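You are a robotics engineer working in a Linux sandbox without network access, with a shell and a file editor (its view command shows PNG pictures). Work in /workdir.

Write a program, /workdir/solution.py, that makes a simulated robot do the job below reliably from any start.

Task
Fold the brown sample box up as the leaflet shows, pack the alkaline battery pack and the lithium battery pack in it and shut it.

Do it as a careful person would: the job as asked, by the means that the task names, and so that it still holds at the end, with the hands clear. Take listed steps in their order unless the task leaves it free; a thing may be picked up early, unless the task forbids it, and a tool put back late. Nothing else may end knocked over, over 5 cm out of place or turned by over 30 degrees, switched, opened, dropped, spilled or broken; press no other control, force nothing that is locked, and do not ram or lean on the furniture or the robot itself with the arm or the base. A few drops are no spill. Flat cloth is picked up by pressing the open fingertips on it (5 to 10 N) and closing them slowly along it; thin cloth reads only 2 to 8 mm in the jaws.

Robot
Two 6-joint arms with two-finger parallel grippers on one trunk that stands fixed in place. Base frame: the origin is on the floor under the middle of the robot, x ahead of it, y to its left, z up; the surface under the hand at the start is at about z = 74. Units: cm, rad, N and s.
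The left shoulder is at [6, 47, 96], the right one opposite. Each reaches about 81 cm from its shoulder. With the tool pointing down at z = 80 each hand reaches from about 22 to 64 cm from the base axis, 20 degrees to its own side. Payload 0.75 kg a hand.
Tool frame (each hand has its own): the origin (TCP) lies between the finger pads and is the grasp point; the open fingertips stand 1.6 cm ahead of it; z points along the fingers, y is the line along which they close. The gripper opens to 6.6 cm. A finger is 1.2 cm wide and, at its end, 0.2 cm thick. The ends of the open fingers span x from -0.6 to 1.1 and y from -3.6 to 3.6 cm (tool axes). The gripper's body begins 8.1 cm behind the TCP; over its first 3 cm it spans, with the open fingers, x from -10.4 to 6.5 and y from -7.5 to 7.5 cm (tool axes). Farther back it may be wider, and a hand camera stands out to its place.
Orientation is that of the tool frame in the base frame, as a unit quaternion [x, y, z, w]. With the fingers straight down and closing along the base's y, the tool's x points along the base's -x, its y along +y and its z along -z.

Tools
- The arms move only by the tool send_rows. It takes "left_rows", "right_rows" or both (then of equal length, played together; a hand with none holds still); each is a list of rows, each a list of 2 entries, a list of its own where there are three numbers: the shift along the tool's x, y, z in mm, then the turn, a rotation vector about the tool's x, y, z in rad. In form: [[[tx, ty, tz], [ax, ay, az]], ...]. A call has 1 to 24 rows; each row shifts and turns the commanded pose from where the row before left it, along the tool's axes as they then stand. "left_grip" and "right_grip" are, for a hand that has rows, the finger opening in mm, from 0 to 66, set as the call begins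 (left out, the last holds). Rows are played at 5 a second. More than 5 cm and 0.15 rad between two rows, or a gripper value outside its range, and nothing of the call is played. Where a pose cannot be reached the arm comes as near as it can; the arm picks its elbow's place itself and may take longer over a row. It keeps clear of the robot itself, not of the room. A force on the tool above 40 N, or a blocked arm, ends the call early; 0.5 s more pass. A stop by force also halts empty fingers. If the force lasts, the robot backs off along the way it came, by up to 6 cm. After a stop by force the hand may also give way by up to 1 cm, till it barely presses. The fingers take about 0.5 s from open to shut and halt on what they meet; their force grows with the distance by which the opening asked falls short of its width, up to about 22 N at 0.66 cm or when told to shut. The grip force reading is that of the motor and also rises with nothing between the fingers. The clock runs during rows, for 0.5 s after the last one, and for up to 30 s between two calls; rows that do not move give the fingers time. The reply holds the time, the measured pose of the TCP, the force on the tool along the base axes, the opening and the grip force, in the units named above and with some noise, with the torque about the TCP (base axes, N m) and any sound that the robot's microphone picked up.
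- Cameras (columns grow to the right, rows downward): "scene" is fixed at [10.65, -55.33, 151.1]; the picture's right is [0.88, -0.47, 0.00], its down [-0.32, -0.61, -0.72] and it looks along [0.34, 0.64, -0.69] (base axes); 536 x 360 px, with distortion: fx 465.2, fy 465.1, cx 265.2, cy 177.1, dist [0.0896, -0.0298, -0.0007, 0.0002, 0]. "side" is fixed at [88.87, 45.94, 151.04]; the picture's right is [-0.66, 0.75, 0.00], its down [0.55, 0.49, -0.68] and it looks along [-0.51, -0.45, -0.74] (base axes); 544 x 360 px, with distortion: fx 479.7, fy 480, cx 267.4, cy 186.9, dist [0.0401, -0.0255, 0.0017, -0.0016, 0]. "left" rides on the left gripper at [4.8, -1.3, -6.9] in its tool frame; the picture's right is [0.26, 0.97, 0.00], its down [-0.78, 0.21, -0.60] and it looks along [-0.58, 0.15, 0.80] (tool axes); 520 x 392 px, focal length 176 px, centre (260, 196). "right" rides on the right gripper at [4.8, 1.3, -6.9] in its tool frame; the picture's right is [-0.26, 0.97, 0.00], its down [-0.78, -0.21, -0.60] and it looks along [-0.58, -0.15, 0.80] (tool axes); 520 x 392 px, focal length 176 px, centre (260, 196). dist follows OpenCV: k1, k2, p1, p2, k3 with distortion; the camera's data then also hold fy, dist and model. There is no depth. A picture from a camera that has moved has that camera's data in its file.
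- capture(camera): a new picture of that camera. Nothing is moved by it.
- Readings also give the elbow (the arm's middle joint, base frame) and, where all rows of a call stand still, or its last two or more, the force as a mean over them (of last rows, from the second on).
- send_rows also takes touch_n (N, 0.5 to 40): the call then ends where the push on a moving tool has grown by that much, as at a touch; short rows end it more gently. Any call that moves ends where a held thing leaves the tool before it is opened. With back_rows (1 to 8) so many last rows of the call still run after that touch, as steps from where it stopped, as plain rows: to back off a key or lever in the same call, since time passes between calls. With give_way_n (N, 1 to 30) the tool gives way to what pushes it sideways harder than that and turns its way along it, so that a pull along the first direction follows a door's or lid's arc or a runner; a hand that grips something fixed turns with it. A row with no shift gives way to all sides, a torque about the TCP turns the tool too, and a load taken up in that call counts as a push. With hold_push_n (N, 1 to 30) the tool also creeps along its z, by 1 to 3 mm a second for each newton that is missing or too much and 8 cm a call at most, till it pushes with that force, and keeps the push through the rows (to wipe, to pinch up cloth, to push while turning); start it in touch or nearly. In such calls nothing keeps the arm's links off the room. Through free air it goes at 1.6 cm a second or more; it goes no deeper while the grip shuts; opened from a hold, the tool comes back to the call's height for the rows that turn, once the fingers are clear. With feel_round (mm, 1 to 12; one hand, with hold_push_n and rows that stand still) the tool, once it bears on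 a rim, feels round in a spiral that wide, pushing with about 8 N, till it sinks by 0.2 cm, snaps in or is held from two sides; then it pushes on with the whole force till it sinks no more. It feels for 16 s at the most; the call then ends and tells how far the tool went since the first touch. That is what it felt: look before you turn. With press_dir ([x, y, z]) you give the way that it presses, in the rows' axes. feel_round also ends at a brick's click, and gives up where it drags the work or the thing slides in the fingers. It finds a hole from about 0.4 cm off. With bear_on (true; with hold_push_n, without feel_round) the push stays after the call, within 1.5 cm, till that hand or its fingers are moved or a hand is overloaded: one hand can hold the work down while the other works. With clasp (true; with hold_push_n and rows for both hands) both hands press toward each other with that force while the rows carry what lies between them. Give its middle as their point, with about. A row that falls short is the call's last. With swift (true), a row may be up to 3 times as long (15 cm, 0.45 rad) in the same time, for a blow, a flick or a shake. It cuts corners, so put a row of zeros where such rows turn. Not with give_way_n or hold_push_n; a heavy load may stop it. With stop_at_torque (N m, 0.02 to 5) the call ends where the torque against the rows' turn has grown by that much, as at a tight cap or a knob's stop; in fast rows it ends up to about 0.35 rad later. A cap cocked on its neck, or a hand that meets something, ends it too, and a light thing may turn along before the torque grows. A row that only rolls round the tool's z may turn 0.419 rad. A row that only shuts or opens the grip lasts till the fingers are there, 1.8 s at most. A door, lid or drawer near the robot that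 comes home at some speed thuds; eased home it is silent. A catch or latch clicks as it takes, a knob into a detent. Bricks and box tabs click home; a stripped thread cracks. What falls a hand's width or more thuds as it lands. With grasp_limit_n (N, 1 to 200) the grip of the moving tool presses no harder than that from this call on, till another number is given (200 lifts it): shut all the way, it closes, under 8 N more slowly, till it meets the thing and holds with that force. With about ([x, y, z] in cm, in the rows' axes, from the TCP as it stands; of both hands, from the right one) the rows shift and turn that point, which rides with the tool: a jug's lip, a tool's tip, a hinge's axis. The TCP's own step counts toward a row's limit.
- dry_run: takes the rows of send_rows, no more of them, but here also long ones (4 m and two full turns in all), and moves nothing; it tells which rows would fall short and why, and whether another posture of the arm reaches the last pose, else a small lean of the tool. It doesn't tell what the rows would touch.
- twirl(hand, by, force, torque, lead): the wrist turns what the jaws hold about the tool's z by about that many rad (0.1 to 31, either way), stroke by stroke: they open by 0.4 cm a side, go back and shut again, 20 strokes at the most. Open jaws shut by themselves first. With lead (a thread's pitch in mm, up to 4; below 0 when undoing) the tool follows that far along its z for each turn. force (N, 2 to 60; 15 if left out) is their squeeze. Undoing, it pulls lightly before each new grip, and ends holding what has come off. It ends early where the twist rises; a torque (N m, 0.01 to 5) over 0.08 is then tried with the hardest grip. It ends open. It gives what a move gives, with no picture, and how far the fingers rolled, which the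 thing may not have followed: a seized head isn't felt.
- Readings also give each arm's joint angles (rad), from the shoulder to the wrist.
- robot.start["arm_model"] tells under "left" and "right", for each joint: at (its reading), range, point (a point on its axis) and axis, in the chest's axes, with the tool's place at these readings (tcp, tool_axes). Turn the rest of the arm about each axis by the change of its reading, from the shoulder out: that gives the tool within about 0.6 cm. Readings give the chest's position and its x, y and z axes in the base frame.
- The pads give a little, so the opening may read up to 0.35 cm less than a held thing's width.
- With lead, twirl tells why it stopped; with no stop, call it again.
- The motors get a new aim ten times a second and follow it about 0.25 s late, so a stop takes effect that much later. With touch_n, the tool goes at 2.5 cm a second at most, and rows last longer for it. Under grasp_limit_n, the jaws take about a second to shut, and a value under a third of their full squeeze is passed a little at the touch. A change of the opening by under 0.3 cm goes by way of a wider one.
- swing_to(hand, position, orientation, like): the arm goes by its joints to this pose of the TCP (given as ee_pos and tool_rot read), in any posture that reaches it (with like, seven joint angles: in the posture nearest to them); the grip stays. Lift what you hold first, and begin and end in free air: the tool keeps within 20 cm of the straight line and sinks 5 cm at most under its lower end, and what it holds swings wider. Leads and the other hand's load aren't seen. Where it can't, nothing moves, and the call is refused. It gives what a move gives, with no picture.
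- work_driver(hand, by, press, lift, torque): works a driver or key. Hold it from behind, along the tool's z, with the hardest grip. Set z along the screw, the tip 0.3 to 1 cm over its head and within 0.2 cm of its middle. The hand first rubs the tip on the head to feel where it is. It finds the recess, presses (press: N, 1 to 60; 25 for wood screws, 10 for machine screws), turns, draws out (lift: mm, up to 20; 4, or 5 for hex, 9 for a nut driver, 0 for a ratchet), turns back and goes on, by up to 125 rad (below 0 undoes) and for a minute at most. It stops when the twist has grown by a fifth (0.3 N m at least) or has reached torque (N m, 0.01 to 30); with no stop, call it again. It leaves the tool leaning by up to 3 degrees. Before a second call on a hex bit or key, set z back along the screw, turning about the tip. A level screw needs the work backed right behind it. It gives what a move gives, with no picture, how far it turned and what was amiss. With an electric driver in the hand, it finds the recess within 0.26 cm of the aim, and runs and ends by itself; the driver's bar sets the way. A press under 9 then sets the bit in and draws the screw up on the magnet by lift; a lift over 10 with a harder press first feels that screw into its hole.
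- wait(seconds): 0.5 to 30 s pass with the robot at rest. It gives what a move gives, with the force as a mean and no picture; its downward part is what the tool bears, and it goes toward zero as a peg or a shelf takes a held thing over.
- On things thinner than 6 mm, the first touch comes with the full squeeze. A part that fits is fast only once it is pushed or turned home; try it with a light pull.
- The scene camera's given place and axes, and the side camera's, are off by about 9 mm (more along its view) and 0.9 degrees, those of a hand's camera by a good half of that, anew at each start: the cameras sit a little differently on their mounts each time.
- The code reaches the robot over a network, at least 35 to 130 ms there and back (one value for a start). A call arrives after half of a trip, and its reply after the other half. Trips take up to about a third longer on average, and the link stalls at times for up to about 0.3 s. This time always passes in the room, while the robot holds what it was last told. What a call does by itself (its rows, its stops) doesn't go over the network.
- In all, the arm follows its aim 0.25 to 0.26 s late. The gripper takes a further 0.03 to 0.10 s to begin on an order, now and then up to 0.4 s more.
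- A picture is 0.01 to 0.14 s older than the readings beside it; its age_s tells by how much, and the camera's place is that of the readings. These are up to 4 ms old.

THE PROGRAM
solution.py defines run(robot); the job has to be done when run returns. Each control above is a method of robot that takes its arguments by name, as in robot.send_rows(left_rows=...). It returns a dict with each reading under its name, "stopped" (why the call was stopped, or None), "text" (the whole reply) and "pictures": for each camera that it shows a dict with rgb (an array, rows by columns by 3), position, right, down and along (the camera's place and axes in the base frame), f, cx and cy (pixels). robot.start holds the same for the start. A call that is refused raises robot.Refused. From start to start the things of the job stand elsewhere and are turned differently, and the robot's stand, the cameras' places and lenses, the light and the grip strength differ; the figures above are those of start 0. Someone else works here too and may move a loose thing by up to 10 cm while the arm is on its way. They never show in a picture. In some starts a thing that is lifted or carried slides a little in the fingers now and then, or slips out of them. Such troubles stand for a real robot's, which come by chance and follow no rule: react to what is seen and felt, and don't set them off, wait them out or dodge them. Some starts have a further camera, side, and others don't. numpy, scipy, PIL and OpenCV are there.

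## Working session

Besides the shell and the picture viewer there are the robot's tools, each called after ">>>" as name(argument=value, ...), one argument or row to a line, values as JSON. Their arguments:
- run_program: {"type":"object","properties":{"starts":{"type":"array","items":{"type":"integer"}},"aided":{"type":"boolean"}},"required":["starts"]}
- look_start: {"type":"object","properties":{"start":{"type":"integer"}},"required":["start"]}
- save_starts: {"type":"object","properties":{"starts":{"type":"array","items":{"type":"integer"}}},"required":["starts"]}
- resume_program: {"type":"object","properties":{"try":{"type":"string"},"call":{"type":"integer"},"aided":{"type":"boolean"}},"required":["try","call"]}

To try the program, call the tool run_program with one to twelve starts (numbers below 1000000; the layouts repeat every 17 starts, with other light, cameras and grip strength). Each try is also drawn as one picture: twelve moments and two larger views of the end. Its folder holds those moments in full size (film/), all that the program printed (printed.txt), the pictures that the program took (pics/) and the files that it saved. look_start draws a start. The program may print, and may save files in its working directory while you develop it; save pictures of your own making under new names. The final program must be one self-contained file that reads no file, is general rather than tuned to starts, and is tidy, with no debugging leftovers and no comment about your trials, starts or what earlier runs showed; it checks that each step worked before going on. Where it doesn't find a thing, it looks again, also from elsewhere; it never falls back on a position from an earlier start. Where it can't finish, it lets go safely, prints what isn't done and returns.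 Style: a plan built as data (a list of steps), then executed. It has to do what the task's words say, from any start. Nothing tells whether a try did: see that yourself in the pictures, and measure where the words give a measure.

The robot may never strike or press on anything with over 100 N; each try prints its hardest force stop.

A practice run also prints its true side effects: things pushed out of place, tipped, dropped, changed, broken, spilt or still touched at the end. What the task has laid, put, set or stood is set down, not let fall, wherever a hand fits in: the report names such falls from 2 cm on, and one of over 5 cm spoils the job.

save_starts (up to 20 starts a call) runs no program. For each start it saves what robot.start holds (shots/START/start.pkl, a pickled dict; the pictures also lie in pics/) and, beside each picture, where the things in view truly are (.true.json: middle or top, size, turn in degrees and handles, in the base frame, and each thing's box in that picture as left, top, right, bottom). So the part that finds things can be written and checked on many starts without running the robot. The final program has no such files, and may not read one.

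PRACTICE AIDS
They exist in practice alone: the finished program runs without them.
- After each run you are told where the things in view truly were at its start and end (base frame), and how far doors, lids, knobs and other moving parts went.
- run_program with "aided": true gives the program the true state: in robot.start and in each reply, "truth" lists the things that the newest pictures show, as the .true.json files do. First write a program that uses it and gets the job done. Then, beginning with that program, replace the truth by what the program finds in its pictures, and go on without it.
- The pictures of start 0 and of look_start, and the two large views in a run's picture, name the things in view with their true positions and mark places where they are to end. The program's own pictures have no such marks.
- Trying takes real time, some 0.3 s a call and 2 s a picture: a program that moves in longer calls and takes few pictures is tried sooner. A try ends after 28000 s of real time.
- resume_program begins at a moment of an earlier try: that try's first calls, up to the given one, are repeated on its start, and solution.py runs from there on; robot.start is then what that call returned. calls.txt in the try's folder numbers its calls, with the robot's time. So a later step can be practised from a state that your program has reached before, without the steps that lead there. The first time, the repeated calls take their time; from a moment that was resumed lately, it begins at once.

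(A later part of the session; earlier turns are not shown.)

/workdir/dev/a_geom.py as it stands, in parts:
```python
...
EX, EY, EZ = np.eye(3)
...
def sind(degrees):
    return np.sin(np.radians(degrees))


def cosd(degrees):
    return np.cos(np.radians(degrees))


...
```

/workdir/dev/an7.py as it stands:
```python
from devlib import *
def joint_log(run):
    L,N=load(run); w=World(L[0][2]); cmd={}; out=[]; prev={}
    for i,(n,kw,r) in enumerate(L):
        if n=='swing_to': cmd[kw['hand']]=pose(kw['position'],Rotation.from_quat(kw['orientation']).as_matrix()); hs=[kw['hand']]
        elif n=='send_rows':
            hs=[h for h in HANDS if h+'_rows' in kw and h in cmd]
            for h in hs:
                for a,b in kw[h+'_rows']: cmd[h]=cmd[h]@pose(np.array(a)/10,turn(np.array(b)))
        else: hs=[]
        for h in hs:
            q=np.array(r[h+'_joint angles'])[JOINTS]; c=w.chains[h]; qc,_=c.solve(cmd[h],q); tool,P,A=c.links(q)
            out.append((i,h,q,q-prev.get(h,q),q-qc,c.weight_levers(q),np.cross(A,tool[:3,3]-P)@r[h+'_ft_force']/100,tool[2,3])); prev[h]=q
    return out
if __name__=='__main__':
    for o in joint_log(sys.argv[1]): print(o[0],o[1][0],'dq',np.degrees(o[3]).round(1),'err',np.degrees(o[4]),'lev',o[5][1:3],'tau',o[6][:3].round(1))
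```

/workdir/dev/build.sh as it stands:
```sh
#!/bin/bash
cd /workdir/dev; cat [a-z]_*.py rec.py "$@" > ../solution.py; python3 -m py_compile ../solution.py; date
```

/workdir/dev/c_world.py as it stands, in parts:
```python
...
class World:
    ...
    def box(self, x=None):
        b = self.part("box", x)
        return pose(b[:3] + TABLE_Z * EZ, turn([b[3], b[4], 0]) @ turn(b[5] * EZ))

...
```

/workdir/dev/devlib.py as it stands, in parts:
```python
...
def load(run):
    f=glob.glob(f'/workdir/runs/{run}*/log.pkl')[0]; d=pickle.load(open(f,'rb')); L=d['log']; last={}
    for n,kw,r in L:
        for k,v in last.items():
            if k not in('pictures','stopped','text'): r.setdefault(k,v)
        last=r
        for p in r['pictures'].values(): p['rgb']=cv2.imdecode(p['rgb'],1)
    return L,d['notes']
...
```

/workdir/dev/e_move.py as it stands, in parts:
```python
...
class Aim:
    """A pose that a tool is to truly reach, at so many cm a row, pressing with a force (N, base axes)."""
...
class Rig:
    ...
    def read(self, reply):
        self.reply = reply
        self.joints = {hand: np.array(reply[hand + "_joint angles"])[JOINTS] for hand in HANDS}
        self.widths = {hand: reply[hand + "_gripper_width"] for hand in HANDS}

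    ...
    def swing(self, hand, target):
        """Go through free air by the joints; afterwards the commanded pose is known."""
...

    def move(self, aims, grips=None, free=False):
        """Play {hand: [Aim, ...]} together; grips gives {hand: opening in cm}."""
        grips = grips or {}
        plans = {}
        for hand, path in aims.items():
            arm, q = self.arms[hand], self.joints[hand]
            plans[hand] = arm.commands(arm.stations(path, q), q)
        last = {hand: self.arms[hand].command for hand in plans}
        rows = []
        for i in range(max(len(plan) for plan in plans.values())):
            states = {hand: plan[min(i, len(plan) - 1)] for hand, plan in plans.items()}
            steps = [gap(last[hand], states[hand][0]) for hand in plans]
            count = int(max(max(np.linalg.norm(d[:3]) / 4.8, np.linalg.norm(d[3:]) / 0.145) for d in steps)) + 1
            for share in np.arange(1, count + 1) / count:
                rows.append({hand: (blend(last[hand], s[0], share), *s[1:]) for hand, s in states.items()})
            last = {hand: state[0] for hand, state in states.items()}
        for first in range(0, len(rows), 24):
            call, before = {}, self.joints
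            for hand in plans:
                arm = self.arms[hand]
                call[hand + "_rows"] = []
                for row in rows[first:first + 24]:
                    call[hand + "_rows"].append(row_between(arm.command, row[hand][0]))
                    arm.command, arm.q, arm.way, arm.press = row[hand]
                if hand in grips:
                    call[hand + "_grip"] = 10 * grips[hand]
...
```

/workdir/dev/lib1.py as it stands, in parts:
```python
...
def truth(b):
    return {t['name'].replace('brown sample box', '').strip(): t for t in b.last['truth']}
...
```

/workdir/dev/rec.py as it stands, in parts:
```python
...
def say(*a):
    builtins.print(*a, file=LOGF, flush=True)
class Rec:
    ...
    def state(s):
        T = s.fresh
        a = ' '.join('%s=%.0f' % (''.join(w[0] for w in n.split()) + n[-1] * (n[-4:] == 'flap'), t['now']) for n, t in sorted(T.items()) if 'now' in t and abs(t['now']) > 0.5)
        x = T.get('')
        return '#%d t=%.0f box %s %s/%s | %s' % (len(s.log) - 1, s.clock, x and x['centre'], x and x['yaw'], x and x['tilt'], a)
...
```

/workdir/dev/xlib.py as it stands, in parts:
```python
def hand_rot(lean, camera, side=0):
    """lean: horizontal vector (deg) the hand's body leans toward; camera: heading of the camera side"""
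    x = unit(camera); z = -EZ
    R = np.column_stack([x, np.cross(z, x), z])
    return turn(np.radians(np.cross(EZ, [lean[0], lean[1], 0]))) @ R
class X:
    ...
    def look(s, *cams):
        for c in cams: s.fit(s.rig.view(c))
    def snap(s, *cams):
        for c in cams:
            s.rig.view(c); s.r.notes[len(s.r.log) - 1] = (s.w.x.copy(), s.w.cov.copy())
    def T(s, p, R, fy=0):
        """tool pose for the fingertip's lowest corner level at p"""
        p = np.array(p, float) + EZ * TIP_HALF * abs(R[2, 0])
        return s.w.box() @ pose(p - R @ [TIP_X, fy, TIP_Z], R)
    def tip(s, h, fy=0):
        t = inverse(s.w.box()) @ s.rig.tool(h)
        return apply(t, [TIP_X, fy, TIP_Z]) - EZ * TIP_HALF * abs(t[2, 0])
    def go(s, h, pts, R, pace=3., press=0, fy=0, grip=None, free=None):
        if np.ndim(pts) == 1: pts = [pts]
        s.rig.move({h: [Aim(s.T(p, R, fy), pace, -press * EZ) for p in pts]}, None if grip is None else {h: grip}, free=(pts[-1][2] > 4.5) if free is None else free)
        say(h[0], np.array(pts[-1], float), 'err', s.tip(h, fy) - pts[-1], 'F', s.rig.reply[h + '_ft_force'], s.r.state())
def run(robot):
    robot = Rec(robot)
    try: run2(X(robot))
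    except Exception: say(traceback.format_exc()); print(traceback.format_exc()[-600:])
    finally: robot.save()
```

```bash
cd /workdir/dev; python3 - <<'E'
import json,glob
for s in range(17):
    for f in sorted(glob.glob(f'../shots/{s}/pics/*.true.json')):
        d=json.load(open(f)); d=d if isinstance(d,list) else d.get('things',d)
        b=[t for t in d if t['name']=='brown sample box']
        if b: print(s,b[0]['centre'][:2],b[0]['yaw'],end=' | '); break
E
sed -i 's/^DROOP = .*/DROOP = np.radians([0, 1.2, 0.9, 0, 0, 0])/' e_move.py
python3 an7.py 005 | head -12
cat > x5.py <<'E'
def run2(s):
    bx = s.r.truth['']['centre'][0]
    t = {43.4: 20}.get(bx, None)
    if t is None: t = LEANS[min(LEANS, key=lambda k: abs(k - bx))]
    say('lean', t)
    RL = hand_rot((-10, -30), EY); RR = hand_rot((t, 0), EY)
    W = 6.0
    fy = W / 2 * np.sign(RR[0, 1])
    s.rig.swing('left', s.T((0, -14, 18), RL))
    s.rig.swing('right', s.T((13, 10, 16), RR, fy))
    s.go('left', (0, -12, 16), RL); s.go('right', (13, 6, 14), RR, fy=fy, grip=W); s.look('left', 'right')
    s.go('left', (-1, -4, 5), RL, grip=0); s.go('right', (13, 3, 5), RR, fy=fy); s.look('left', 'right')
    s.go('left', (-1, -4, 1), RL, 1, free=True); s.go('left', (-1, -4, .4), RL, .4)
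    s.go('left', (-1, -4, .4), RL, .4, press=12)
    B = s.w.box()[:3, :3]
    def mv(pts, pace=.4):
        s.rig.move({'right': [Aim(s.T(p, RR, fy), pace, B @ f) for p, f in pts]})
        say('  to', np.array(pts[-1][0]), np.array(pts[-1][1]), 'tip', s.tip('right', fy), 'F', B.T @ s.rig.reply['right_ft_force'], s.r.state())
    def ang():
        return s.r.fresh.get('right side', {'now': 0})['now']
    for F in (3, 6, 10):
        s.go('right', (12.7, 2, 1), RR, 1, free=True, fy=fy)
        if F == 3: s.look('right')
        mv([((12.7, 2, 0), (0, 0, -1))])
        z0 = s.tip('right', fy)[2]
        mv([((11.9, 2, z0), (-F, 0, -1))])
        for a in (5, 12, 22):
            mv([((8.15 + 3.75 * cosd(a), 2, z0 + 3.75 * sind(a)), (-F * cosd(a), 0, -F * sind(a) + 1))])
        if ang() > 8: break
        mv([((11.9, 2, 3), (0, 0, 0))], 1)
    s.snap('right')
    if ang() > 8:
        for top in (45, 70, 90, 110):
            a0 = ang()
            mv([((8.15 + 2.8 * cosd(a) + .15 * sind(a), 2, z0 + .125 + 2.8 * sind(a) - .15 * cosd(a)), (0, 0, 0)) for a in np.linspace(a0, top, 5)])
            a = top - 45
            mv([((8.15 + 2.8 * cosd(a) + .15 * sind(a), 2, z0 + .125 + 2.8 * sind(a) - .15 * cosd(a)), (0, 0, 0)) for a in np.linspace(top, max(a, 10), 5)])
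        s.snap('right', 'left')
        s.r.wait(seconds=10); say(s.r.state())
LEANS = {}
E
```

```text
0 [48.7, -0.5] -163.0 | 1 [39.4, -12.5] 158.0 | 2 [42.9, -11.7] 178.0 | 3 [41.1, -12.2] 157.0 | 4 [44.8, -20.5] 179.0 | 5 [33.8, -14.9] 1.0 | 6 [43.4, -2.2] -176.0 | 7 [43.5, -12.3] 151.0 | 8 [40.2, -19.1] -177.0 | 9 [43.9, -8.9] 159.0 | 10 [47.3, -8.8] 168.0 | 11 [41.4, -7.9] 146.0 | 12 [42.1, -7.4] 150.0 | 13 [46.1, -11.6] -177.0 | 14 [43.9, -6.1] -163.0 | 15 [38.3, -17.6] 148.0 | 16 [29.9, -16.1] -156.0 | 1 l dq [0. 0. 0. 0. 0. 0.] err [-0.2  -0.03  1.09 -0.14  0.02 -0.73] lev [0.7  0.37] tau [ 0.4 -0.1  2.8]
2 r dq [0. 0. 0. 0. 0. 0.] err [ 0.23  2.15 -0.24 -0.49  0.44 -0.29] lev [0.6  0.35] tau [-0.8 -0.2 -3.3]
3 l dq [ 2.4  4.  -2.3  0.2 -2.6  2.1] err [ 0.01 -0.21  1.12 -0.45  0.32  0.08] lev [0.73 0.36] tau [0.7 0.3 3. ]
4 r dq [ 4.5  3.8 -3.1  0.1 -3.3  4.6] err [-0.25  0.15  0.81 -0.09  0.67 -0.18] lev [0.64 0.35] tau [0.2 0.2 2.9]
7 l dq [  6.9  19.8 -12.4   1.7  -9.5   2.3] err [-0.29 -0.09  1.23 -0.03  0.26 -0.16] lev [0.86 0.34] tau [0.6 0.1 3.1]
8 r dq [ 12.2  13.2   3.4   3.5 -19.5   4.6] err [-0.19  0.27  0.68 -0.3   0.43 -0.11] lev [0.7  0.29] tau [ 0.3 -0.8  2.1]
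11 l dq [ 0.3  4.5 -0.6  2.6 -3.9 -3.6] err [-0.2   0.12  0.86 -0.02  0.17  0.16] lev [0.88 0.33] tau [-0.3 -1.1  1.8]
12 l dq [ 0.1  0.3  0.   0.2 -0.6 -0.2] err [-0.09 -0.33  0.4  -0.34  0.2   0.56] lev [0.88 0.33] tau [-0.4 -2.1  1.3]
13 l dq [ 0.   0.   0.   0.   0.  -0.1] err [ 0.27 -0.7  -0.33 -0.1  -0.06  0.52] lev [0.88 0.33] tau [ 0.7 -6.  -3.3]
14 l dq [-0.1  0.   0.   0.2  0.  -0.3] err [ 0.19 -1.08 -0.96  0.32 -0.33  0.17] lev [0.88 0.33] tau [ 0.7 -6.9 -4.4]
15 l dq [0.  0.  0.  0.  0.  0.1] err [ 0.16 -1.58 -1.27  0.64 -0.64  0.11] lev [0.88 0.33] tau [  0.2 -12.4 -10.2]
16 r dq [ 1.   5.9 -1.3  2.9 -4.9 -2.8] err [-0.08  0.31  0.76 -0.12  0.02  0.14] lev [0.73 0.27] tau [ 0.3 -0.7  2. ]
```

```bash
cd /workdir/dev; sed -i 's/^DROOP = .*/DROOP = np.radians([0, 1.4, 0.9, 0, 0, 0])/; s/^FRICTION = .*/FRICTION = np.radians([0.2, 0.35, 0.58, 0.3, 0.33, 0.3])/' e_move.py
python3 - <<'E'
s=open('x5.py').read()
s=s.replace("""    t = {43.4: 20}.get(bx, None)
    if t is None: t = LEANS[min(LEANS, key=lambda k: abs(k - bx))]
""","""    t = LEANS[min(LEANS, key=lambda k: abs(k - bx))]
""").replace("LEANS = {}","LEANS = {43.4: 5, 46.1: 45, 42.9: 22}")
open('x5.py','w').write(s)
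E
./build.sh xlib.py x5.py
```

```text
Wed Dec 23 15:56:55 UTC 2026
```

>>> run_program(
  starts=[6,13,2],
  aided=true,
)

```text
start 6: the program ran to its end; ended at 65 s after 39 calls; force stops 0; side effects: sample box is still touched; picture: runs/006_start6/film.png
truly, at the start (base frame, cm): brown sample box middle [43.4, -2.2, 74.1], turned -176.0 degrees; alkaline battery pack middle [34.4, 30.0, 74.9], turned 106.0 degrees; brown sample box inside top [43.4, -2.4, 74.3], turned -176.0 degrees; lithium battery pack middle [49.7, 22.7, 74.9], turned 64.0 degrees; brown sample box right side middle [33.4, -2.9, 74.1], turned to 0.0 degrees (shut 90.0, open 0.0); brown sample box right front ear middle [32.7, 6.6, 74.1], turned to 0.0 degrees (shut 90.0, open 0.0); brown sample box right back ear middle [34.1, -12.3, 74.1], turned to 0.0 degrees (shut 90.0, open 0.0); brown sample box front wall middle [42.7, 7.3, 74.1], turned to -0.0 degrees (shut 90.0, open 0.0); brown sample box back wall middle [44.1, -11.7, 74.1], turned to -0.0 degrees (shut 90.0, open 0.0); brown sample box wall top middle [42.6, 9.5, 74.1], turned to 0.0 degrees (shut 90.0, open 0.0); brown sample box inner wall middle [42.4, 11.6, 74.1], turned to 0.0 degrees (shut 90.0, open 0.0); brown sample box left side middle [53.4, -1.5, 74.1], turned to 0.0 degrees (shut 90.0, open 0.0); brown sample box right lid wing middle [35.7, -21.6, 74.1], turned to 0.0 degrees (shut 90.0, open 0.0); yellow t-shirt middle [61.5, 42.0, 75.1], its own corners (two of the hem, then the upper outer ends) [[73.5, 44.4, 75.3], [73.3, 37.8, 74.9], [64.7, 35.0, 74.9], [64.8, 49.2, 75.1]], the middle of its top edge [74.0, 42.2, 74.8], 27% lying open; brown sample box lid middle [44.8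, -20.7, 74.1], turned to -0.0 degrees (shut 90.0, open 0.0); brown sample box left front ear middle [52.7, 8.1, 74.1], turned to 0.0 degrees (shut 90.0, open 0.0)
truly, at the end (base frame, cm): brown sample box middle [43.7, -2.2, 74.1], turned -175.0 degrees; alkaline battery pack middle [34.4, 30.0, 74.9], turned 106.0 degrees; brown sample box inside top [43.7, -2.4, 74.3], turned -175.0 degrees; lithium battery pack middle [49.7, 22.7, 74.9], turned 64.0 degrees; brown sample box front wall middle [42.9, 7.2, 74.1], turned to 0.0 degrees (shut 90.0, open 0.0); brown sample box right side middle [33.7, -3.1, 74.1], turned to 0.0 degrees (shut 90.0, open 0.0); brown sample box wall top middle [42.7, 9.4, 74.2], turned to -0.0 degrees (shut 90.0, open 0.0); brown sample box inner wall middle [42.5, 11.6, 74.2], turned to -0.0 degrees (shut 90.0, open 0.0); brown sample box right back ear middle [34.6, -12.5, 74.2], turned to 0.1 degrees (shut 90.0, open 0.0); brown sample box left front ear middle [52.8, 8.2, 74.2], turned to 0.0 degrees (shut 90.0, open 0.0); brown sample box left side middle [53.7, -1.4, 74.1], turned to 0.0 degrees (shut 90.0, open 0.0); brown sample box back wall middle [44.5, -11.7, 74.1], turned to 0.0 degrees (shut 90.0, open 0.0); brown sample box right front ear middle [32.9, 6.5, 74.2], turned to 0.1 degrees (shut 90.0, open 0.0); brown sample box left back ear middle [54.5, -10.8, 74.2], turned to 0.0 degrees (shut 90.0, open 0.0); brown sample box right lid wing middle [36.3, -21.7, 74.2], turned to -0.0 degrees (shut 90.0, open 0.0); brown sample box lid middle [45.3, -20.7, 74.2], turned to -0.0 degrees (shut 90.0, open 0.0)
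truly, parts that move: brown sample box right side turns from 90 (shut) to 0 (open) degrees: 0 at the start, 0 to 8.5 on the way, 0 at the end; brown sample box right front ear turns from 90 (shut) to 0 (open) degrees: 0 at the start, 0 to 0.1 on the way, 0.1 at the end; brown sample box right back ear turns from 90 (shut) to 0 (open) degrees: 0 at the start, 0 to 0.1 on the way, 0.1 at the end; brown sample box front wall turns from 90 (shut) to 0 (open) degrees: -0 at the start, -0 to -0 on the way, 0 at the end; brown sample box back wall turns from 90 (shut) to 0 (open) degrees: -0 at the start, -0 to -0 on the way, 0 at the end; brown sample box wall top turns from 90 (shut) to 0 (open) degrees: 0 at the start, 0 to 0 on the way, -0 at the end; brown sample box inner wall turns from 90 (shut) to 0 (open) degrees: 0 at the start, 0 to 0 on the way, -0 at the end; brown sample box left side turns from 90 (shut) to 0 (open) degrees: 0 at the start, 0 to 0 on the way, 0 at the end

start 13: the program ran to its end; ended at 8 s after 6 calls; force stops 0; side effects: none; picture: runs/006_start13/film.png
truly, at the start (base frame, cm): brown sample box middle [46.1, -11.6, 74.1], turned -177.0 degrees; alkaline battery pack middle [32.9, 20.4, 74.9], turned -158.0 degrees; brown sample box inside top [46.1, -11.8, 74.3], turned -177.0 degrees; lithium battery pack middle [49.7, 18.4, 74.9], turned 37.0 degrees; brown sample box right side middle [36.1, -12.1, 74.1], turned to 0.0 degrees (shut 90.0, open 0.0); brown sample box right back ear middle [36.6, -21.5, 74.1], turned to 0.0 degrees (shut 90.0, open 0.0); brown sample box right front ear middle [35.7, -2.5, 74.1], turned to 0.0 degrees (shut 90.0, open 0.0); brown sample box back wall middle [46.6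, -21.1, 74.1], turned to -0.0 degrees (shut 90.0, open 0.0); brown sample box front wall middle [45.7, -2.1, 74.1], turned to -0.0 degrees (shut 90.0, open 0.0); brown sample box wall top middle [45.6, 0.1, 74.1], turned to 0.0 degrees (shut 90.0, open 0.0); brown sample box right lid wing middle [37.9, -30.8, 74.1], turned to 0.0 degrees (shut 90.0, open 0.0); brown sample box inner wall middle [45.5, 2.3, 74.1], turned to 0.0 degrees (shut 90.0, open 0.0); brown sample box lid middle [47.0, -30.1, 74.1], turned to -0.0 degrees (shut 90.0, open 0.0); brown sample box left side middle [56.1, -11.1, 74.1], turned to 0.0 degrees (shut 90.0, open 0.0); brown sample box left back ear middle [56.5, -20.6, 74.1], turned to 0.0 degrees (shut 90.0, open 0.0); brown sample box left front ear middle [55.7, -1.5, 74.1], turned to 0.0 degrees (shut 90.0, open 0.0)
truly, at the end (base frame, cm): brown sample box middle [46.1, -11.6, 74.1], turned -177.0 degrees; alkaline battery pack middle [32.9, 20.4, 74.9], turned -158.0 degrees; brown sample box inside top [46.1, -11.8, 74.3], turned -177.0 degrees; lithium battery pack middle [49.7, 18.4, 74.9], turned 37.0 degrees; brown sample box inner wall middle [45.5, 2.3, 74.1], turned to 0.0 degrees (shut 90.0, open 0.0); brown sample box wall top middle [45.6, 0.1, 74.1], turned to 0.0 degrees (shut 90.0, open 0.0); brown sample box right back ear middle [36.6, -21.5, 74.1], turned to 0.0 degrees (shut 90.0, open 0.0); brown sample box front wall middle [45.7, -2.1, 74.1], turned to -0.0 degrees (shut 90.0, open 0.0); brown sample box right side middle [36.1, -12.1, 74.1], turned to 0.0 degrees (shut 90.0, open 0.0); brown sample box left front ear middle [55.7, -1.5, 74.1], turned to 0.0 degrees (shut 90.0, open 0.0); brown sample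 box right front ear middle [35.7, -2.5, 74.1], turned to 0.0 degrees (shut 90.0, open 0.0); brown sample box back wall middle [46.6, -21.1, 74.1], turned to -0.0 degrees (shut 90.0, open 0.0); brown sample box right lid wing middle [37.9, -30.8, 74.1], turned to 0.0 degrees (shut 90.0, open 0.0); brown sample box left side middle [56.1, -11.1, 74.1], turned to 0.0 degrees (shut 90.0, open 0.0); brown sample box lid middle [47.0, -30.1, 74.1], turned to -0.0 degrees (shut 90.0, open 0.0); box leaflet middle [69.9, -3.5, 87.3], turned -92.0 degrees
truly, parts that move: brown sample box right side turns from 90 (shut) to 0 (open) degrees: 0 at the start, 0 to 0 on the way, 0 at the end; brown sample box right back ear turns from 90 (shut) to 0 (open) degrees: 0 at the start, 0 to 0 on the way, 0 at the end; brown sample box right front ear turns from 90 (shut) to 0 (open) degrees: 0 at the start, 0 to 0 on the way, 0 at the end; brown sample box back wall turns from 90 (shut) to 0 (open) degrees: -0 at the start, -0 to -0 on the way, -0 at the end; brown sample box front wall turns from 90 (shut) to 0 (open) degrees: -0 at the start, -0 to -0 on the way, -0 at the end; brown sample box wall top turns from 90 (shut) to 0 (open) degrees: 0 at the start, 0 to 0 on the way, 0 at the end; brown sample box right lid wing turns from 90 (shut) to 0 (open) degrees: 0 at the start, 0 to 0 on the way, 0 at the end; brown sample box inner wall turns from 90 (shut) to 0 (open) degrees: 0 at the start, 0 to 0 on the way, 0 at the end
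pts]}, None if grip is None else {h: grip}, free=(pts[-1][2] > 4.5) if free is None else free)
    ~~~~~~~~~~^^^^^^^^^^^^^^^^^^^^^^^^^^^^^^^^^^^^^^^^^^^^^^^^^^^^^^^^^^^^^^^^^^^^^^^^^^^^^^^^^^^^^^^^^^^^^^^^^^^^^^^^^^^^^^^^^^^^^^^^^^^^^^^^^^^^^^^^^^^^^^^^^^^
  File "solution.py", line 666, in move
    plans[hand] = arm.commands(arm.stations(path, q), q)
                               ~~~~~~~~~~~~^^^^^^^^^
  File "solution.py", line 604, in stations
    raise Failed(f"the {self.hand} hand cannot reach {np.round(aim.tool[:3, 3], 1)}")
<run_path>.Failed: the left hand cannot reach [47.1 -6.4 80.4]

start 2: the program ran to its end; ended at 9 s after 6 calls; force stops 0; side effects: none; picture: runs/006_start2/film.png
truly, at the start (base frame, cm): brown sample box middle [42.9, -11.7, 74.1], turned 178.0 degrees; alkaline battery pack middle [36.4, 9.3, 74.9], turned -173.0 degrees; brown sample box inside top [42.9, -11.9, 74.3], turned 178.0 degrees; lithium battery pack middle [54.0, 10.8, 74.9], turned 22.0 degrees; brown sample box right side middle [32.9, -11.3, 74.1], turned to 0.0 degrees (shut 90.0, open 0.0); brown sample box right back ear middle [32.5, -20.7, 74.1], turned to 0.0 degrees (shut 90.0, open 0.0); brown sample box right front ear middle [33.3, -1.7, 74.1], turned to 0.0 degrees (shut 90.0, open 0.0); brown sample box inner wall middle [43.5, 2.1, 74.1], turned to 0.0 degrees (shut 90.0, open 0.0); brown sample box wall top middle [43.4, 0.0, 74.1], turned to 0.0 degrees (shut 90.0, open 0.0); brown sample box back wall middle [42.5, -21.2, 74.1], turned to -0.0 degrees (shut 90.0, open 0.0); brown sample box front wall middle [43.3, -2.2, 74.1], turned to -0.0 degrees (shut 90.0, open 0.0); brown sample box right lid wing middle [33.0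, -30.1, 74.1], turned to 0.0 degrees (shut 90.0, open 0.0); brown sample box lid middle [42.1, -30.2, 74.1], turned to -0.0 degrees (shut 90.0, open 0.0); brown sample box left side middle [52.9, -12.1, 74.1], turned to 0.0 degrees (shut 90.0, open 0.0); brown sample box left back ear middle [52.5, -21.6, 74.1], turned to 0.0 degrees (shut 90.0, open 0.0); brown sample box left front ear middle [53.3, -2.6, 74.1], turned to 0.0 degrees (shut 90.0, open 0.0)
truly, at the end (base frame, cm): brown sample box middle [42.9, -11.7, 74.1], turned 178.0 degrees; alkaline battery pack middle [36.4, 9.3, 74.9], turned -173.0 degrees; brown sample box inside top [42.9, -11.9, 74.3], turned 178.0 degrees; lithium battery pack middle [54.0, 10.8, 74.9], turned 22.0 degrees; brown sample box right back ear middle [32.5, -20.7, 74.1], turned to 0.0 degrees (shut 90.0, open 0.0); brown sample box inner wall middle [43.5, 2.1, 74.1], turned to 0.0 degrees (shut 90.0, open 0.0); brown sample box wall top middle [43.4, 0.0, 74.1], turned to 0.0 degrees (shut 90.0, open 0.0); brown sample box front wall middle [43.3, -2.2, 74.1], turned to -0.0 degrees (shut 90.0, open 0.0); brown sample box right side middle [32.9, -11.3, 74.1], turned to 0.0 degrees (shut 90.0, open 0.0); brown sample box back wall middle [42.5, -21.2, 74.1], turned to -0.0 degrees (shut 90.0, open 0.0); brown sample box left front ear middle [53.3, -2.6, 74.1], turned to 0.0 degrees (shut 90.0, open 0.0); brown sample box right front ear middle [33.3, -1.7, 74.1], turned to 0.0 degrees (shut 90.0, open 0.0); brown sample box right lid wing middle [33.0, -30.1, 74.1], turned to 0.0 degrees (shut 90.0, open 0.0); brown sample box lid middle [42.1, -30.2, 74.1], turned to -0.0 degrees (shut 90.0, open 0.0); brown sample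 box left side middle [52.9, -12.1, 74.1], turned to 0.0 degrees (shut 90.0, open 0.0); brown sample box left back ear middle [52.5, -21.6, 74.1], turned to 0.0 degrees (shut 90.0, open 0.0)
truly, parts that move: brown sample box right side turns from 90 (shut) to 0 (open) degrees: 0 at the start, 0 to 0 on the way, 0 at the end; brown sample box right back ear turns from 90 (shut) to 0 (open) degrees: 0 at the start, 0 to 0 on the way, 0 at the end; brown sample box right front ear turns from 90 (shut) to 0 (open) degrees: 0 at the start, 0 to 0 on the way, 0 at the end; brown sample box inner wall turns from 90 (shut) to 0 (open) degrees: 0 at the start, 0 to 0 on the way, 0 at the end; brown sample box wall top turns from 90 (shut) to 0 (open) degrees: 0 at the start, 0 to 0 on the way, 0 at the end; brown sample box back wall turns from 90 (shut) to 0 (open) degrees: -0 at the start, -0 to -0 on the way, -0 at the end; brown sample box front wall turns from 90 (shut) to 0 (open) degrees: -0 at the start, -0 to -0 on the way, -0 at the end; brown sample box right lid wing turns from 90 (shut) to 0 (open) degrees: 0 at the start, 0 to 0 on the way, 0 at the end
pts]}, None if grip is None else {h: grip}, free=(pts[-1][2] > 4.5) if free is None else free)
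    ~~~~~~~~~~^^^^^^^^^^^^^^^^^^^^^^^^^^^^^^^^^^^^^^^^^^^^^^^^^^^^^^^^^^^^^^^^^^^^^^^^^^^^^^^^^^^^^^^^^^^^^^^^^^^^^^^^^^^^^^^^^^^^^^^^^^^^^^^^^^^^^^^^^^^^^^^^^^^
  File "solution.py", line 666, in move
    plans[hand] = arm.commands(arm.stations(path, q), q)
                               ~~~~~~~~~~~~^^^^^^^^^
  File "solution.py", line 604, in stations
    raise Failed(f"the {self.hand} hand cannot reach {np.round(aim.tool[:3, 3], 1)}")
<run_path>.Failed: the left hand cannot reach [44.4 -6.6 80.5]
```

```bash
cd /workdir; cat runs/006_start6/log.txt | cut -c1-190
```

```text
mount True
mount True
  look scene 0.98  [43.41 -2.22 -0.02] -175.9
  look right 0.98 [ 0.08 -0.99 -0.16] [43.44 -2.21  0.01] -175.9
  look left 1.0 [-0.09  0.37  0.29] [43.45 -2.21  0.01] -175.9
  look side 0.9  [43.45 -2.21  0.01] -175.8
lean 5
l [  0. -12.  16.] err [ 0.13 -0.07 -0.13] F [-9.3, 6.2, 0.3] #3 t=8 box [43.4, -2.2, 74.1] -176.0/0 | 
r [13.  6. 14.] err [ 0.08  0.11 -0.14] F [-5.9, -10.1, -2.4] #4 t=8 box [43.4, -2.2, 74.1] -176.0/0 | 
  look left 0.99 [-0.31 -0.23 -0.1 ] [43.44 -2.19 -0.01] -175.8
  look right 1.0 [-0.03 -0.02  0.04] [43.44 -2.2  -0.03] -175.8
l [-1. -4.  5.] err [ 0.05 -0.02 -0.07] F [-10.6, 8.2, 2.0] #7 t=11 box [43.4, -2.2, 74.1] -176.0/0 | 
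r [13.  3.  5.] err [ 0.08 -0.09 -0.23] F [-6.5, -9.7, 2.9] #8 t=12 box [43.4, -2.2, 74.1] -176.0/0 | 
  look left 0.92 [-0.03 -0.08 -0.16] [43.46 -2.21 -0.05] -175.8
  look right 0.97 [-0.12  0.03  0.02] [43.46 -2.21 -0.04] -175.8
l [-1. -4.  1.] err [-0.05  0.   -0.15] F [-9.5, 8.7, 5.0] #11 t=14 box [43.4, -2.2, 74.1] -176.0/0 | 
l [-1.  -4.   0.4] err [ 0.04 -0.04  0.16] F [0.4, 1.0, 6.2] #12 t=15 box [43.4, -2.2, 74.1] -176.0/0 | 
l [-1.  -4.   0.4] err [0.08 0.02 0.13] F [-5.2, 5.5, 19.4] #13 t=16 box [43.4, -2.2, 74.1] -176.0/0 | 
r [12.7  2.   1. ] err [ 0.01  0.05 -0.08] F [-5.7, -10.1, 2.2] #14 t=18 box [43.4, -2.2, 74.1] -176.0/0 | 
  look right 0.99 [-0.02  0.02 -0.  ] [43.46 -2.21 -0.05] -175.8
  to [12.7  2.   0. ] [ 0  0 -1] tip [12.67  2.02  0.07] F [3.86 6.03 8.7 ] #16 t=20 box [43.4, -2.2, 74.1] -176.0/0 | 
  to [11.9   2.    0.07] [-3  0 -1] tip [11.83  1.95  0.05] F [13.74 10.92  5.19] #17 t=21 box [43.4, -2.2, 74.1] -176.0/0 | 
  to [11.89  2.    0.4 ] [-2.99  0.    0.74] tip [11.8   2.07  0.18] F [ -4.84 -12.48  -5.6 ] #18 t=21 box [43.4, -2.2, 74.1] -176.0/0 | rs=1
  to [11.82  2.    0.85] [-2.93  0.    0.38] tip [11.46  2.04  0.73] F [ 1.77  0.97 -5.6 ] #19 t=22 box [43.4, -2.2, 74.1] -176.0/0 | 
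  to [11.63  2.    1.48] [-2.78  0.   -0.12] tip [11.17  1.91  1.4 ] F [-0.94 -0.43 -5.8 ] #20 t=23 box [43.4, -2.2, 74.1] -176.0/0 | 
  to [11.9  2.   3. ] [0 0 0] tip [12.12  2.22  2.75] F [-8.87 -8.67 -5.6 ] #21 t=24 box [43.4, -2.2, 74.1] -176.0/0 | 
r [12.7  2.   1. ] err [ 0.24  0.28 -0.13] F [2.5, 2.1, 3.8] #22 t=25 box [43.4, -2.2, 74.1] -176.0/0 | 
  to [12.7  2.   0. ] [ 0  0 -1] tip [12.76  2.06  0.12] F [ 9.28 12.85  7.6 ] #23 t=26 box [43.4, -2.2, 74.1] -176.0/0 | 
  to [11.9   2.    0.12] [-6  0 -1] tip [11.74  1.98  0.08] F [15.4  10.29  6.89] #24 t=28 box [43.5, -2.2, 74.1] -176.0/0 | 
  to [11.89  2.    0.44] [-5.98  0.    0.48] tip [11.61  2.11  0.08] F [ 0.74 -7.57 -6.2 ] #25 t=28 box [43.6, -2.2, 74.1] -175.0/0 | 
  to [11.82  2.    0.9 ] [-5.87  0.   -0.25] tip [11.58  2.15  0.35] F [ -5.72 -10.81  -8.1 ] #26 t=30 box [43.6, -2.2, 74.1] -175.0/0 | rs=4
  to [11.63  2.    1.52] [-5.56  0.   -1.25] tip [11.54  2.18  0.55] F [ 4.01 -1.3  -9.9 ] #27 t=31 box [43.7, -2.2, 74.1] -175.0/0 | rs=8
  to [10.24  2.    2.12] [0 0 0] tip [10.27  1.89  1.93] F [ 1.17  1.02 -5.3 ] #29 t=33 box [43.7, -2.2, 74.1] -175.0/0 | rs=1
  to [10.93  2.    0.58] [0 0 0] tip [10.81  2.23  0.37] F [-1.01 -1.43  3.5 ] #30 t=36 box [43.7, -2.2, 74.1] -175.0/0 | 
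  to [9.25 2.   2.82] [0 0 0] tip [9.09 2.07 2.66] F [ 8.97 10.07  1.2 ] #31 t=39 box [43.7, -2.2, 74.1] -175.0/0 | 
  to [10.75  2.    1.29] [0 0 0] tip [10.7   2.02  1.21] F [-1.48 -1.09  3.  ] #32 t=41 box [43.7, -2.2, 74.1] -175.0/0 | 
  to [8.3  2.   3.04] [0 0 0] tip [8.25 2.02 3.02] F [10.52 10.75  1.69] #33 t=45 box [43.7, -2.2, 74.1] -175.0/0 | 
  to [10.24  2.    2.12] [0 0 0] tip [10.08  2.17  1.91] F [ -9.91 -11.9   -4.19] #34 t=47 box [43.7, -2.2, 74.1] -175.0/0 | 
  to [7.33 2.   2.92] [0 0 0] tip [7.36 2.03 2.85] F [10.75 11.14  1.49] #35 t=52 box [43.7, -2.2, 74.1] -175.0/0 | 
  to [9.47 2.   2.72] [0 0 0] tip [9.31 2.21 2.61] F [-10.65 -11.15  -3.79] #36 t=55 box [43.7, -2.2, 74.1] -175.0/0 | 
#39 t=65 box [43.7, -2.2, 74.1] -175.0/0 | 
```

```bash
cd /workdir/dev; python3 - <<'E'
s=open('e_move.py').read()
s=s.replace("def move(self, aims, grips=None, free=False):","def move(self, aims, grips=None, free=False, **options):").replace("call, before = {}, self.joints","call, before = dict(options), self.joints")
open('e_move.py','w').write(s)
E
cat > x6.py <<'E'
def run2(s):
    B = s.w.box()[:3, :3]
    def R(t): return hand_rot((t, 0), EY)
    sg = np.sign(R(0)[0, 1])
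    W = 6.4
    s.rig.swing('right', s.T((6, 10, 16), R(2), -sg * W / 2))
    s.go('right', (6, 6, 14), R(2), fy=-sg * W / 2, grip=W); s.look('right')
    s.go('right', (6, 2, 4.6), R(2), fy=-sg * W / 2); s.look('right')
    def ang():
        return s.r.fresh.get('right side', {'now': 0})['now']
    def mv(pts, pace=.4, grip=None, **o):
        s.rig.move({'right': [Aim(s.T(p, R(t), fy), pace, B @ f) for p, t, fy, f in pts]}, None if grip is None else {'right': grip}, **o)
        w = s.rig.widths['right']
        say('  to', np.array(pts[-1][0]), round(pts[-1][1]), 'in', s.tip('right', -sg * w / 2), 'out', s.tip('right', sg * w / 2), 'F', B.T @ s.rig.reply['right_ft_force'], s.rig.reply['right_grasp_force'], s.r.state())
    s.go('right', (6, 2, 1), R(2), 1, fy=-sg * W / 2, free=True)
    N = 16
    mv([((6, 2, .3), 2, -sg * W / 2, (0, 0, 0))])
    mv([((6, 2, .3), 2, -sg * W / 2, (0, 0, -8))])
    mv([((6, 2, .3), 2, -sg * 2.95, (0, 0, -8))] * 6, grip=0, grasp_limit_n=10)
    s.snap('right')
    def pinch(a):
        d = np.array([2.15 + 3.75 * cosd(a), 3.75 * sind(a)])
        return ((6, 2, .3), 2 - np.degrees(np.arctan2(d[1], d[0])), -sg * np.linalg.norm(d) / 2, (0, 0, -N))
    for a in (3, 8, 15, 22, 30, 40, 50):
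        mv([pinch(a)])
    s.snap('right')
    p, t, fy, f = pinch(50)
    mv([(p, t, fy, (0, 0, -3))] * 4, grip=6.6)
    s.go('right', (6, 2, 6), R(t), 1, fy=fy)
    W = 6.0; fy = sg * W / 2
    s.go('right', (14, 2, 6), R(10), fy=fy, grip=W)
    s.snap('right')
    if ang() < 4: return
    RL = hand_rot((-10, -30), EY)
    s.rig.swing('left', s.T((0, -14, 18), RL)); s.go('left', (0, -12, 16), RL); s.look('left')
    s.go('left', (-1, -4, 5), RL, grip=0); s.look('left')
    s.go('left', (-1, -4, 1), RL, 1, free=True); s.go('left', (-1, -4, .4), RL, .4)
    s.go('left', (-1, -4, .4), RL, .4, press=15)
    t = 45
    s.go('right', (13, 2, 1), R(t), 2, fy=fy); s.look('right')
    mv([((12.7, 2, 0), t, fy, (0, 0, -1))])
    mv([((11, 2, 0), t, fy, (0, 0, -1))])
    def arc(a): return ((8.15 + 2.8 * cosd(a) + .15 * sind(a), 2, .125 + 2.8 * sind(a) - .15 * cosd(a)), t, fy, (0, 0, 0))
    for top in (45, 70, 90, 110, 130):
        a0 = max(ang(), 5)
        mv([arc(a) for a in np.linspace(a0, top, 5)])
        mv([arc(a) for a in np.linspace(top, max(top - 60, 5), 5)])
    s.snap('right', 'left')
    s.r.wait(seconds=10); say(s.r.state())
E
./build.sh xlib.py x6.py
```

```text
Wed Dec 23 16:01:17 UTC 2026
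```

>>> run_program(
  starts=[6],
  aided=true,
)

```text
start 6: the program ran to its end; ended at 22 s after 16 calls; force stops 0; side effects: sample box is still touched; picture: runs/007_start6/film.png
truly, at the start (base frame, cm): brown sample box middle [43.4, -2.2, 74.1], turned -176.0 degrees; alkaline battery pack middle [34.4, 30.0, 74.9], turned 106.0 degrees; brown sample box inside top [43.4, -2.4, 74.3], turned -176.0 degrees; lithium battery pack middle [49.7, 22.7, 74.9], turned 64.0 degrees; brown sample box right side middle [33.4, -2.9, 74.1], turned to 0.0 degrees (shut 90.0, open 0.0); brown sample box right front ear middle [32.7, 6.6, 74.1], turned to 0.0 degrees (shut 90.0, open 0.0); brown sample box right back ear middle [34.1, -12.3, 74.1], turned to 0.0 degrees (shut 90.0, open 0.0); brown sample box front wall middle [42.7, 7.3, 74.1], turned to -0.0 degrees (shut 90.0, open 0.0); brown sample box back wall middle [44.1, -11.7, 74.1], turned to -0.0 degrees (shut 90.0, open 0.0); brown sample box wall top middle [42.6, 9.5, 74.1], turned to 0.0 degrees (shut 90.0, open 0.0); brown sample box inner wall middle [42.4, 11.6, 74.1], turned to 0.0 degrees (shut 90.0, open 0.0); brown sample box left side middle [53.4, -1.5, 74.1], turned to 0.0 degrees (shut 90.0, open 0.0); brown sample box right lid wing middle [35.7, -21.6, 74.1], turned to 0.0 degrees (shut 90.0, open 0.0); yellow t-shirt middle [61.5, 42.0, 75.1], its own corners (two of the hem, then the upper outer ends) [[73.5, 44.4, 75.3], [73.3, 37.8, 74.9], [64.7, 35.0, 74.9], [64.8, 49.2, 75.1]], the middle of its top edge [74.0, 42.2, 74.8], 27% lying open; brown sample box lid middle [44.8, -20.7, 74.1], turned to -0.0 degrees (shut 90.0, open 0.0); brown sample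 box left front ear middle [52.7, 8.1, 74.1], turned to 0.0 degrees (shut 90.0, open 0.0)
truly, at the end (base frame, cm): brown sample box middle [41.4, -2.8, 74.1], turned -175.0 degrees; alkaline battery pack middle [34.4, 30.0, 74.9], turned 106.0 degrees; brown sample box inside top [41.5, -3.0, 74.3], turned -175.0 degrees; lithium battery pack middle [49.7, 22.7, 74.9], turned 64.0 degrees; brown sample box right side middle [31.5, -3.6, 74.2], turned to 0.7 degrees (shut 90.0, open 0.0); brown sample box right back ear middle [32.3, -13.0, 74.2], turned to 0.2 degrees (shut 90.0, open 0.0); brown sample box back wall middle [42.2, -12.3, 74.1], turned to 0.1 degrees (shut 90.0, open 0.0); brown sample box right front ear middle [30.7, 6.0, 74.2], turned to -0.0 degrees (shut 90.0, open 0.0); brown sample box front wall middle [40.7, 6.7, 74.2], turned to 0.2 degrees (shut 90.0, open 0.0); brown sample box wall top middle [40.5, 8.9, 74.2], turned to 0.0 degrees (shut 90.0, open 0.0); brown sample box left side middle [51.4, -2.0, 74.2], turned to 0.1 degrees (shut 90.0, open 0.0); brown sample box inner wall middle [40.3, 11.0, 74.2], turned to 0.0 degrees (shut 90.0, open 0.0); brown sample box left back ear middle [52.2, -11.4, 74.2], turned to 0.1 degrees (shut 90.0, open 0.0); brown sample box right lid wing middle [33.9, -22.3, 74.2], turned to 0.0 degrees (shut 90.0, open 0.0); brown sample box lid middle [42.9, -21.3, 74.2], turned to -0.1 degrees (shut 90.0, open 0.0); brown sample box left front ear middle [50.6, 7.6, 74.2], turned to 0.0 degrees (shut 90.0, open 0.0)
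truly, parts that move: brown sample box right side turns from 90 (shut) to 0 (open) degrees: 0 at the start, 0 to 7.7 on the way, 0.7 at the end; brown sample box right front ear turns from 90 (shut) to 0 (open) degrees: 0 at the start, 0 to 0 on the way, -0 at the end; brown sample box right back ear turns from 90 (shut) to 0 (open) degrees: 0 at the start, 0 to 0.2 on the way, 0.2 at the end; brown sample box front wall turns from 90 (shut) to 0 (open) degrees: -0 at the start, -0 to 0.2 on the way, 0.2 at the end; brown sample box back wall turns from 90 (shut) to 0 (open) degrees: -0 at the start, -0 to 0.2 on the way, 0.1 at the end; brown sample box wall top turns from 90 (shut) to 0 (open) degrees: 0 at the start, 0 to 0 on the way, 0 at the end; brown sample box inner wall turns from 90 (shut) to 0 (open) degrees: 0 at the start, 0 to 0 on the way, 0 at the end; brown sample box left side turns from 90 (shut) to 0 (open) degrees: 0 at the start, 0 to 0.1 on the way, 0.1 at the end
({'right': [Aim(s.T(p, R(t), fy), pace, B @ f) for p, t, fy, f in pts]}, None if grip is None else {'right': grip}, **o)
    ~~~~~~~~~~^^^^^^^^^^^^^^^^^^^^^^^^^^^^^^^^^^^^^^^^^^^^^^^^^^^^^^^^^^^^^^^^^^^^^^^^^^^^^^^^^^^^^^^^^^^^^^^^^^^^^^^^^^^^^^^^^^^^^^^^
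  File "solution.py", line 666, in move
    plans[hand] = arm.commands(arm.stations(path, q), q)
                               ~~~~~~~~~~~~^^^^^^^^^
  File "solution.py", line 604, in stations
    raise Failed(f"the {self.hand} hand cannot reach {np.round(aim.tool[:3, 3], 1)}")
<run_path>.Failed: the right hand cannot reach [36.1 -4.4 77. ]
```

```bash
cd /workdir; tail -n +7 runs/007_start6/log.txt | cut -c1-190
```

```text
r [ 6.  6. 14.] err [ 0.26  0.03 -0.21] F [-7.5, -9.7, -1.6] #2 t=7 box [43.4, -2.2, 74.1] -176.0/0 | 
  look right 0.98 [0.01 0.03 0.04] [43.45 -2.21 -0.02] -175.8
r [6.  2.  4.6] err [ 0.05  0.02 -0.18] F [-6.7, -10.2, 2.9] #4 t=9 box [43.4, -2.2, 74.1] -176.0/0 | 
  look right 0.99 [-0.11  0.03  0.  ] [43.45 -2.21 -0.02] -175.7
r [6. 2. 1.] err [ 0.25  0.42 -0.48] F [-0.8, -2.0, 2.8] #6 t=10 box [43.4, -2.2, 74.1] -176.0/0 | 
  to [6.  2.  0.3] 2 in [5.78 1.76 0.41] out [12.37  1.78  0.17] F [8.26 8.61 5.1 ] 0.0 #7 t=12 box [43.6, -2.0, 74.1] -176.0/0 | 
  to [6.  2.  0.3] 2 in [5.87 1.92 0.32] out [12.46  1.96  0.07] F [ -8.6 -11.9   0.5] 0.0 #8 t=12 box [43.5, -2.1, 74.1] -176.0/0 | 
  to [6.  2.  0.3] 2 in [6.13 2.01 0.33] out [12.11  2.04  0.15] F [ 9.09  8.95 10.6 ] 8.3 #9 t=14 box [43.3, -2.2, 74.1] -176.0/0 | rs=1
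  to [6.  2.  0.3] 0 in [6.03 2.01 0.33] out [12.01  2.03  0.3 ] F [11.5  10.38 20.9 ] 7.5 #11 t=15 box [43.3, -2.2, 74.1] -176.0/0 | rs=3
  to [6.  2.  0.3] -3 in [6.07 2.03 0.29] out [12.01  2.05  0.56] F [11.83  9.35 19.3 ] 9.4 #12 t=16 box [43.3, -2.2, 74.1] -176.0/0 | rs=8
  to [6.  2.  0.3] -8 in [6.16 2.05 0.3 ] out [10.75  2.1   0.83] F [ 6.12  5.36 17.7 ] 0.0 #13 t=17 box [43.2, -2.2, 74.1] -176.0/0 | rs=1
  to [6.  2.  0.3] -12 in [6.61 2.15 0.31] out [9.48 2.18 0.84] F [ 3.19  3.77 13.9 ] 0.8 #14 t=19 box [42.8, -2.4, 74.1] -176.0/0 | rs=1
  to [6.  2.  0.3] -17 in [7.95 2.54 0.27] out [7.95 2.54 0.27] F [-8.43 -5.59 12.9 ] 0.0 #15 t=20 box [41.4, -2.8, 74.1] -175.0/0 | rs=1
  to [6.  2.  0.3] -24 in [7.89 2.5  0.35] out [7.89 2.5  0.35] F [ 9.34  8.23 10.5 ] 0.2 #16 t=22 box [41.4, -2.8, 74.1] -175.0/0 | rs=1
Traceback (most recent call last):
  File "solution.py", line 773, in run
    try: run2(X(robot))
         ~~~~^^^^^^^^^^
  File "solution.py", line 800, in run2
    mv([pinch(a)])
    ~~^^^^^^^^^^^^
  File "solution.py", line 787, in mv
    s.rig.move({'right': [Aim(s.T(p, R(t), fy), pace, B @ f) for p, t, fy, f in pts]}, None if grip is None else {'right': grip}, **o)
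    ~~~~~~~~~~^^^^^^^^^^^^^^^^^^^^^^^^^^^^^^^^^^^^^^^^^^^^^^^^^^^^^^^^^^^^^^^^^^^^^^^^^^^^^^^^^^^^^^^^^^^^^^^^^^^^^^^^^^^^^^^^^^^^^^^^
  File "solution.py", line 666, in move
    plans[hand] = arm.commands(arm.stations(path, q), q)
                               ~~~~~~~~~~~~^^^^^^^^^
  File "solution.py", line 604, in stations
    raise Failed(f"the {self.hand} hand cannot reach {np.round(aim.tool[:3, 3], 1)}")
<run_path>.Failed: the right hand cannot reach [36.1 -4.4 77. ]
```

```bash
cd /workdir/dev; cat > x6.py <<'E'
def run2(s):
    B = s.w.box()[:3, :3]
    def R(t): return hand_rot((t, 10), -EY)
    sg = np.sign(R(0)[0, 1])
    W = 6.0
    XI = 6.5
    s.rig.swing('right', s.T((XI, 10, 16), R(2), -sg * W / 2))
    s.go('right', (XI, 6, 14), R(2), fy=-sg * W / 2, grip=W); s.look('right')
    s.go('right', (XI, 2, 4.6), R(2), fy=-sg * W / 2); s.look('right')
    def ang():
        return s.r.fresh.get('right side', {'now': 0})['now']
    def mv(pts, pace=.4, grip=None, **o):
        s.rig.move({'right': [Aim(s.T(p, R(t), fy), pace, B @ f) for p, t, fy, f in pts]}, None if grip is None else {'right': grip}, **o)
        w = s.rig.widths['right']
        say('  to', np.array(pts[-1][0]), round(pts[-1][1]), 'in', s.tip('right', -sg * w / 2), 'out', s.tip('right', sg * w / 2), 'F', B.T @ s.rig.reply['right_ft_force'], s.rig.reply['right_grasp_force'], ang(), s.r.state()[:34])
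    s.go('right', (XI, 2, 1.5), R(2), 1, fy=-sg * W / 2, free=True)
    N = 20
    mv([((XI, 2, .35), 3, -sg * W / 2, (0, 0, 0))])
    mv([((XI, 2, .35), 3, -sg * W / 2, (0, 0, -N))])
    mv([((XI, 2, .35), 3, -sg * 2.7, (0, 0, -N))] * 6, grip=0, grasp_limit_n=20)
    def pinch(a):
        d = np.array([8.15 - XI + 3.75 * cosd(a), 3.75 * sind(a)])
        return ((XI, 2, .35), 2 - np.degrees(np.arctan2(d[1], d[0])), -sg * np.linalg.norm(d) / 2, (0, 0, -N))
    for a in (3, 7, 11, 15, 20, 26, 32):
        mv([pinch(a)])
        if s.rig.widths['right'] < 4: break
    p, t, fy, f = pinch(a)
    mv([(p, t, fy, (0, 0, -3))] * 4, grip=6.6)
    s.go('right', (XI, 2, 6), R(t), 1, fy=fy)
    W = 6.0; fy = sg * W / 2
    s.go('right', (14, 2, 6), R(10), fy=fy, grip=W)
    s.look('right')
    RL = hand_rot((0, -32), EY)
    s.rig.swing('left', s.T((0, -14, 18), RL)); s.go('left', (0, -12, 16), RL); s.look('left')
    s.go('left', (-1, -5, 5), RL, grip=0); s.look('left')
    s.go('left', (-1, -5, 1.5), RL, 1, free=True); s.go('left', (-1, -5, .5), RL, .4)
    s.go('left', (-1, -5, .5), RL, .4, press=18)
    def R(t): return hand_rot((t, 0), -EY)
    for t in (45, 30, 58):
        s.go('right', (13, 2, 4), R(t), 2, fy=fy); s.look('right')
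        s.go('right', (13, 2, 1), R(t), 2, fy=fy)
        mv([((12.7, 2, .2), t, fy, (0, 0, -1))])
        z0 = s.tip('right', fy)[2]
        for F in (3, 7):
            mv([((11.9, 2, z0), t, fy, (-F, 0, -1))])
        mv([((11.9, 2, z0 + .2), t, fy, (-7, 0, 0))])
        mv([((11.7, 2, z0 + .6), t, fy, (-7, 0, 0))])
        if ang() > 12: break
        mv([((13, 2, 1), t, fy, (0, 0, 0))], 1)
    else: return
    def arc(a): return ((8.15 + 2.8 * cosd(a) + .15 * sind(a), 2, .125 + 2.8 * sind(a) - .15 * cosd(a)), t, fy, (0, 0, 0))
    for top in (45, 70, 90, 110, 130):
        a0 = max(ang(), 5)
        mv([arc(a) for a in np.linspace(a0, top, 5)])
        mv([arc(a) for a in np.linspace(top, max(top - 60, 5), 5)])
    s.snap('right', 'left')
    s.r.wait(seconds=10); say(s.r.state())
E
sed -i 's/print(traceback.format_exc()\[-600:\])/print(traceback.format_exc()[-120:])/' xlib.py
./build.sh xlib.py x6.py
```

```text
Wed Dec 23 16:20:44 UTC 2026
```

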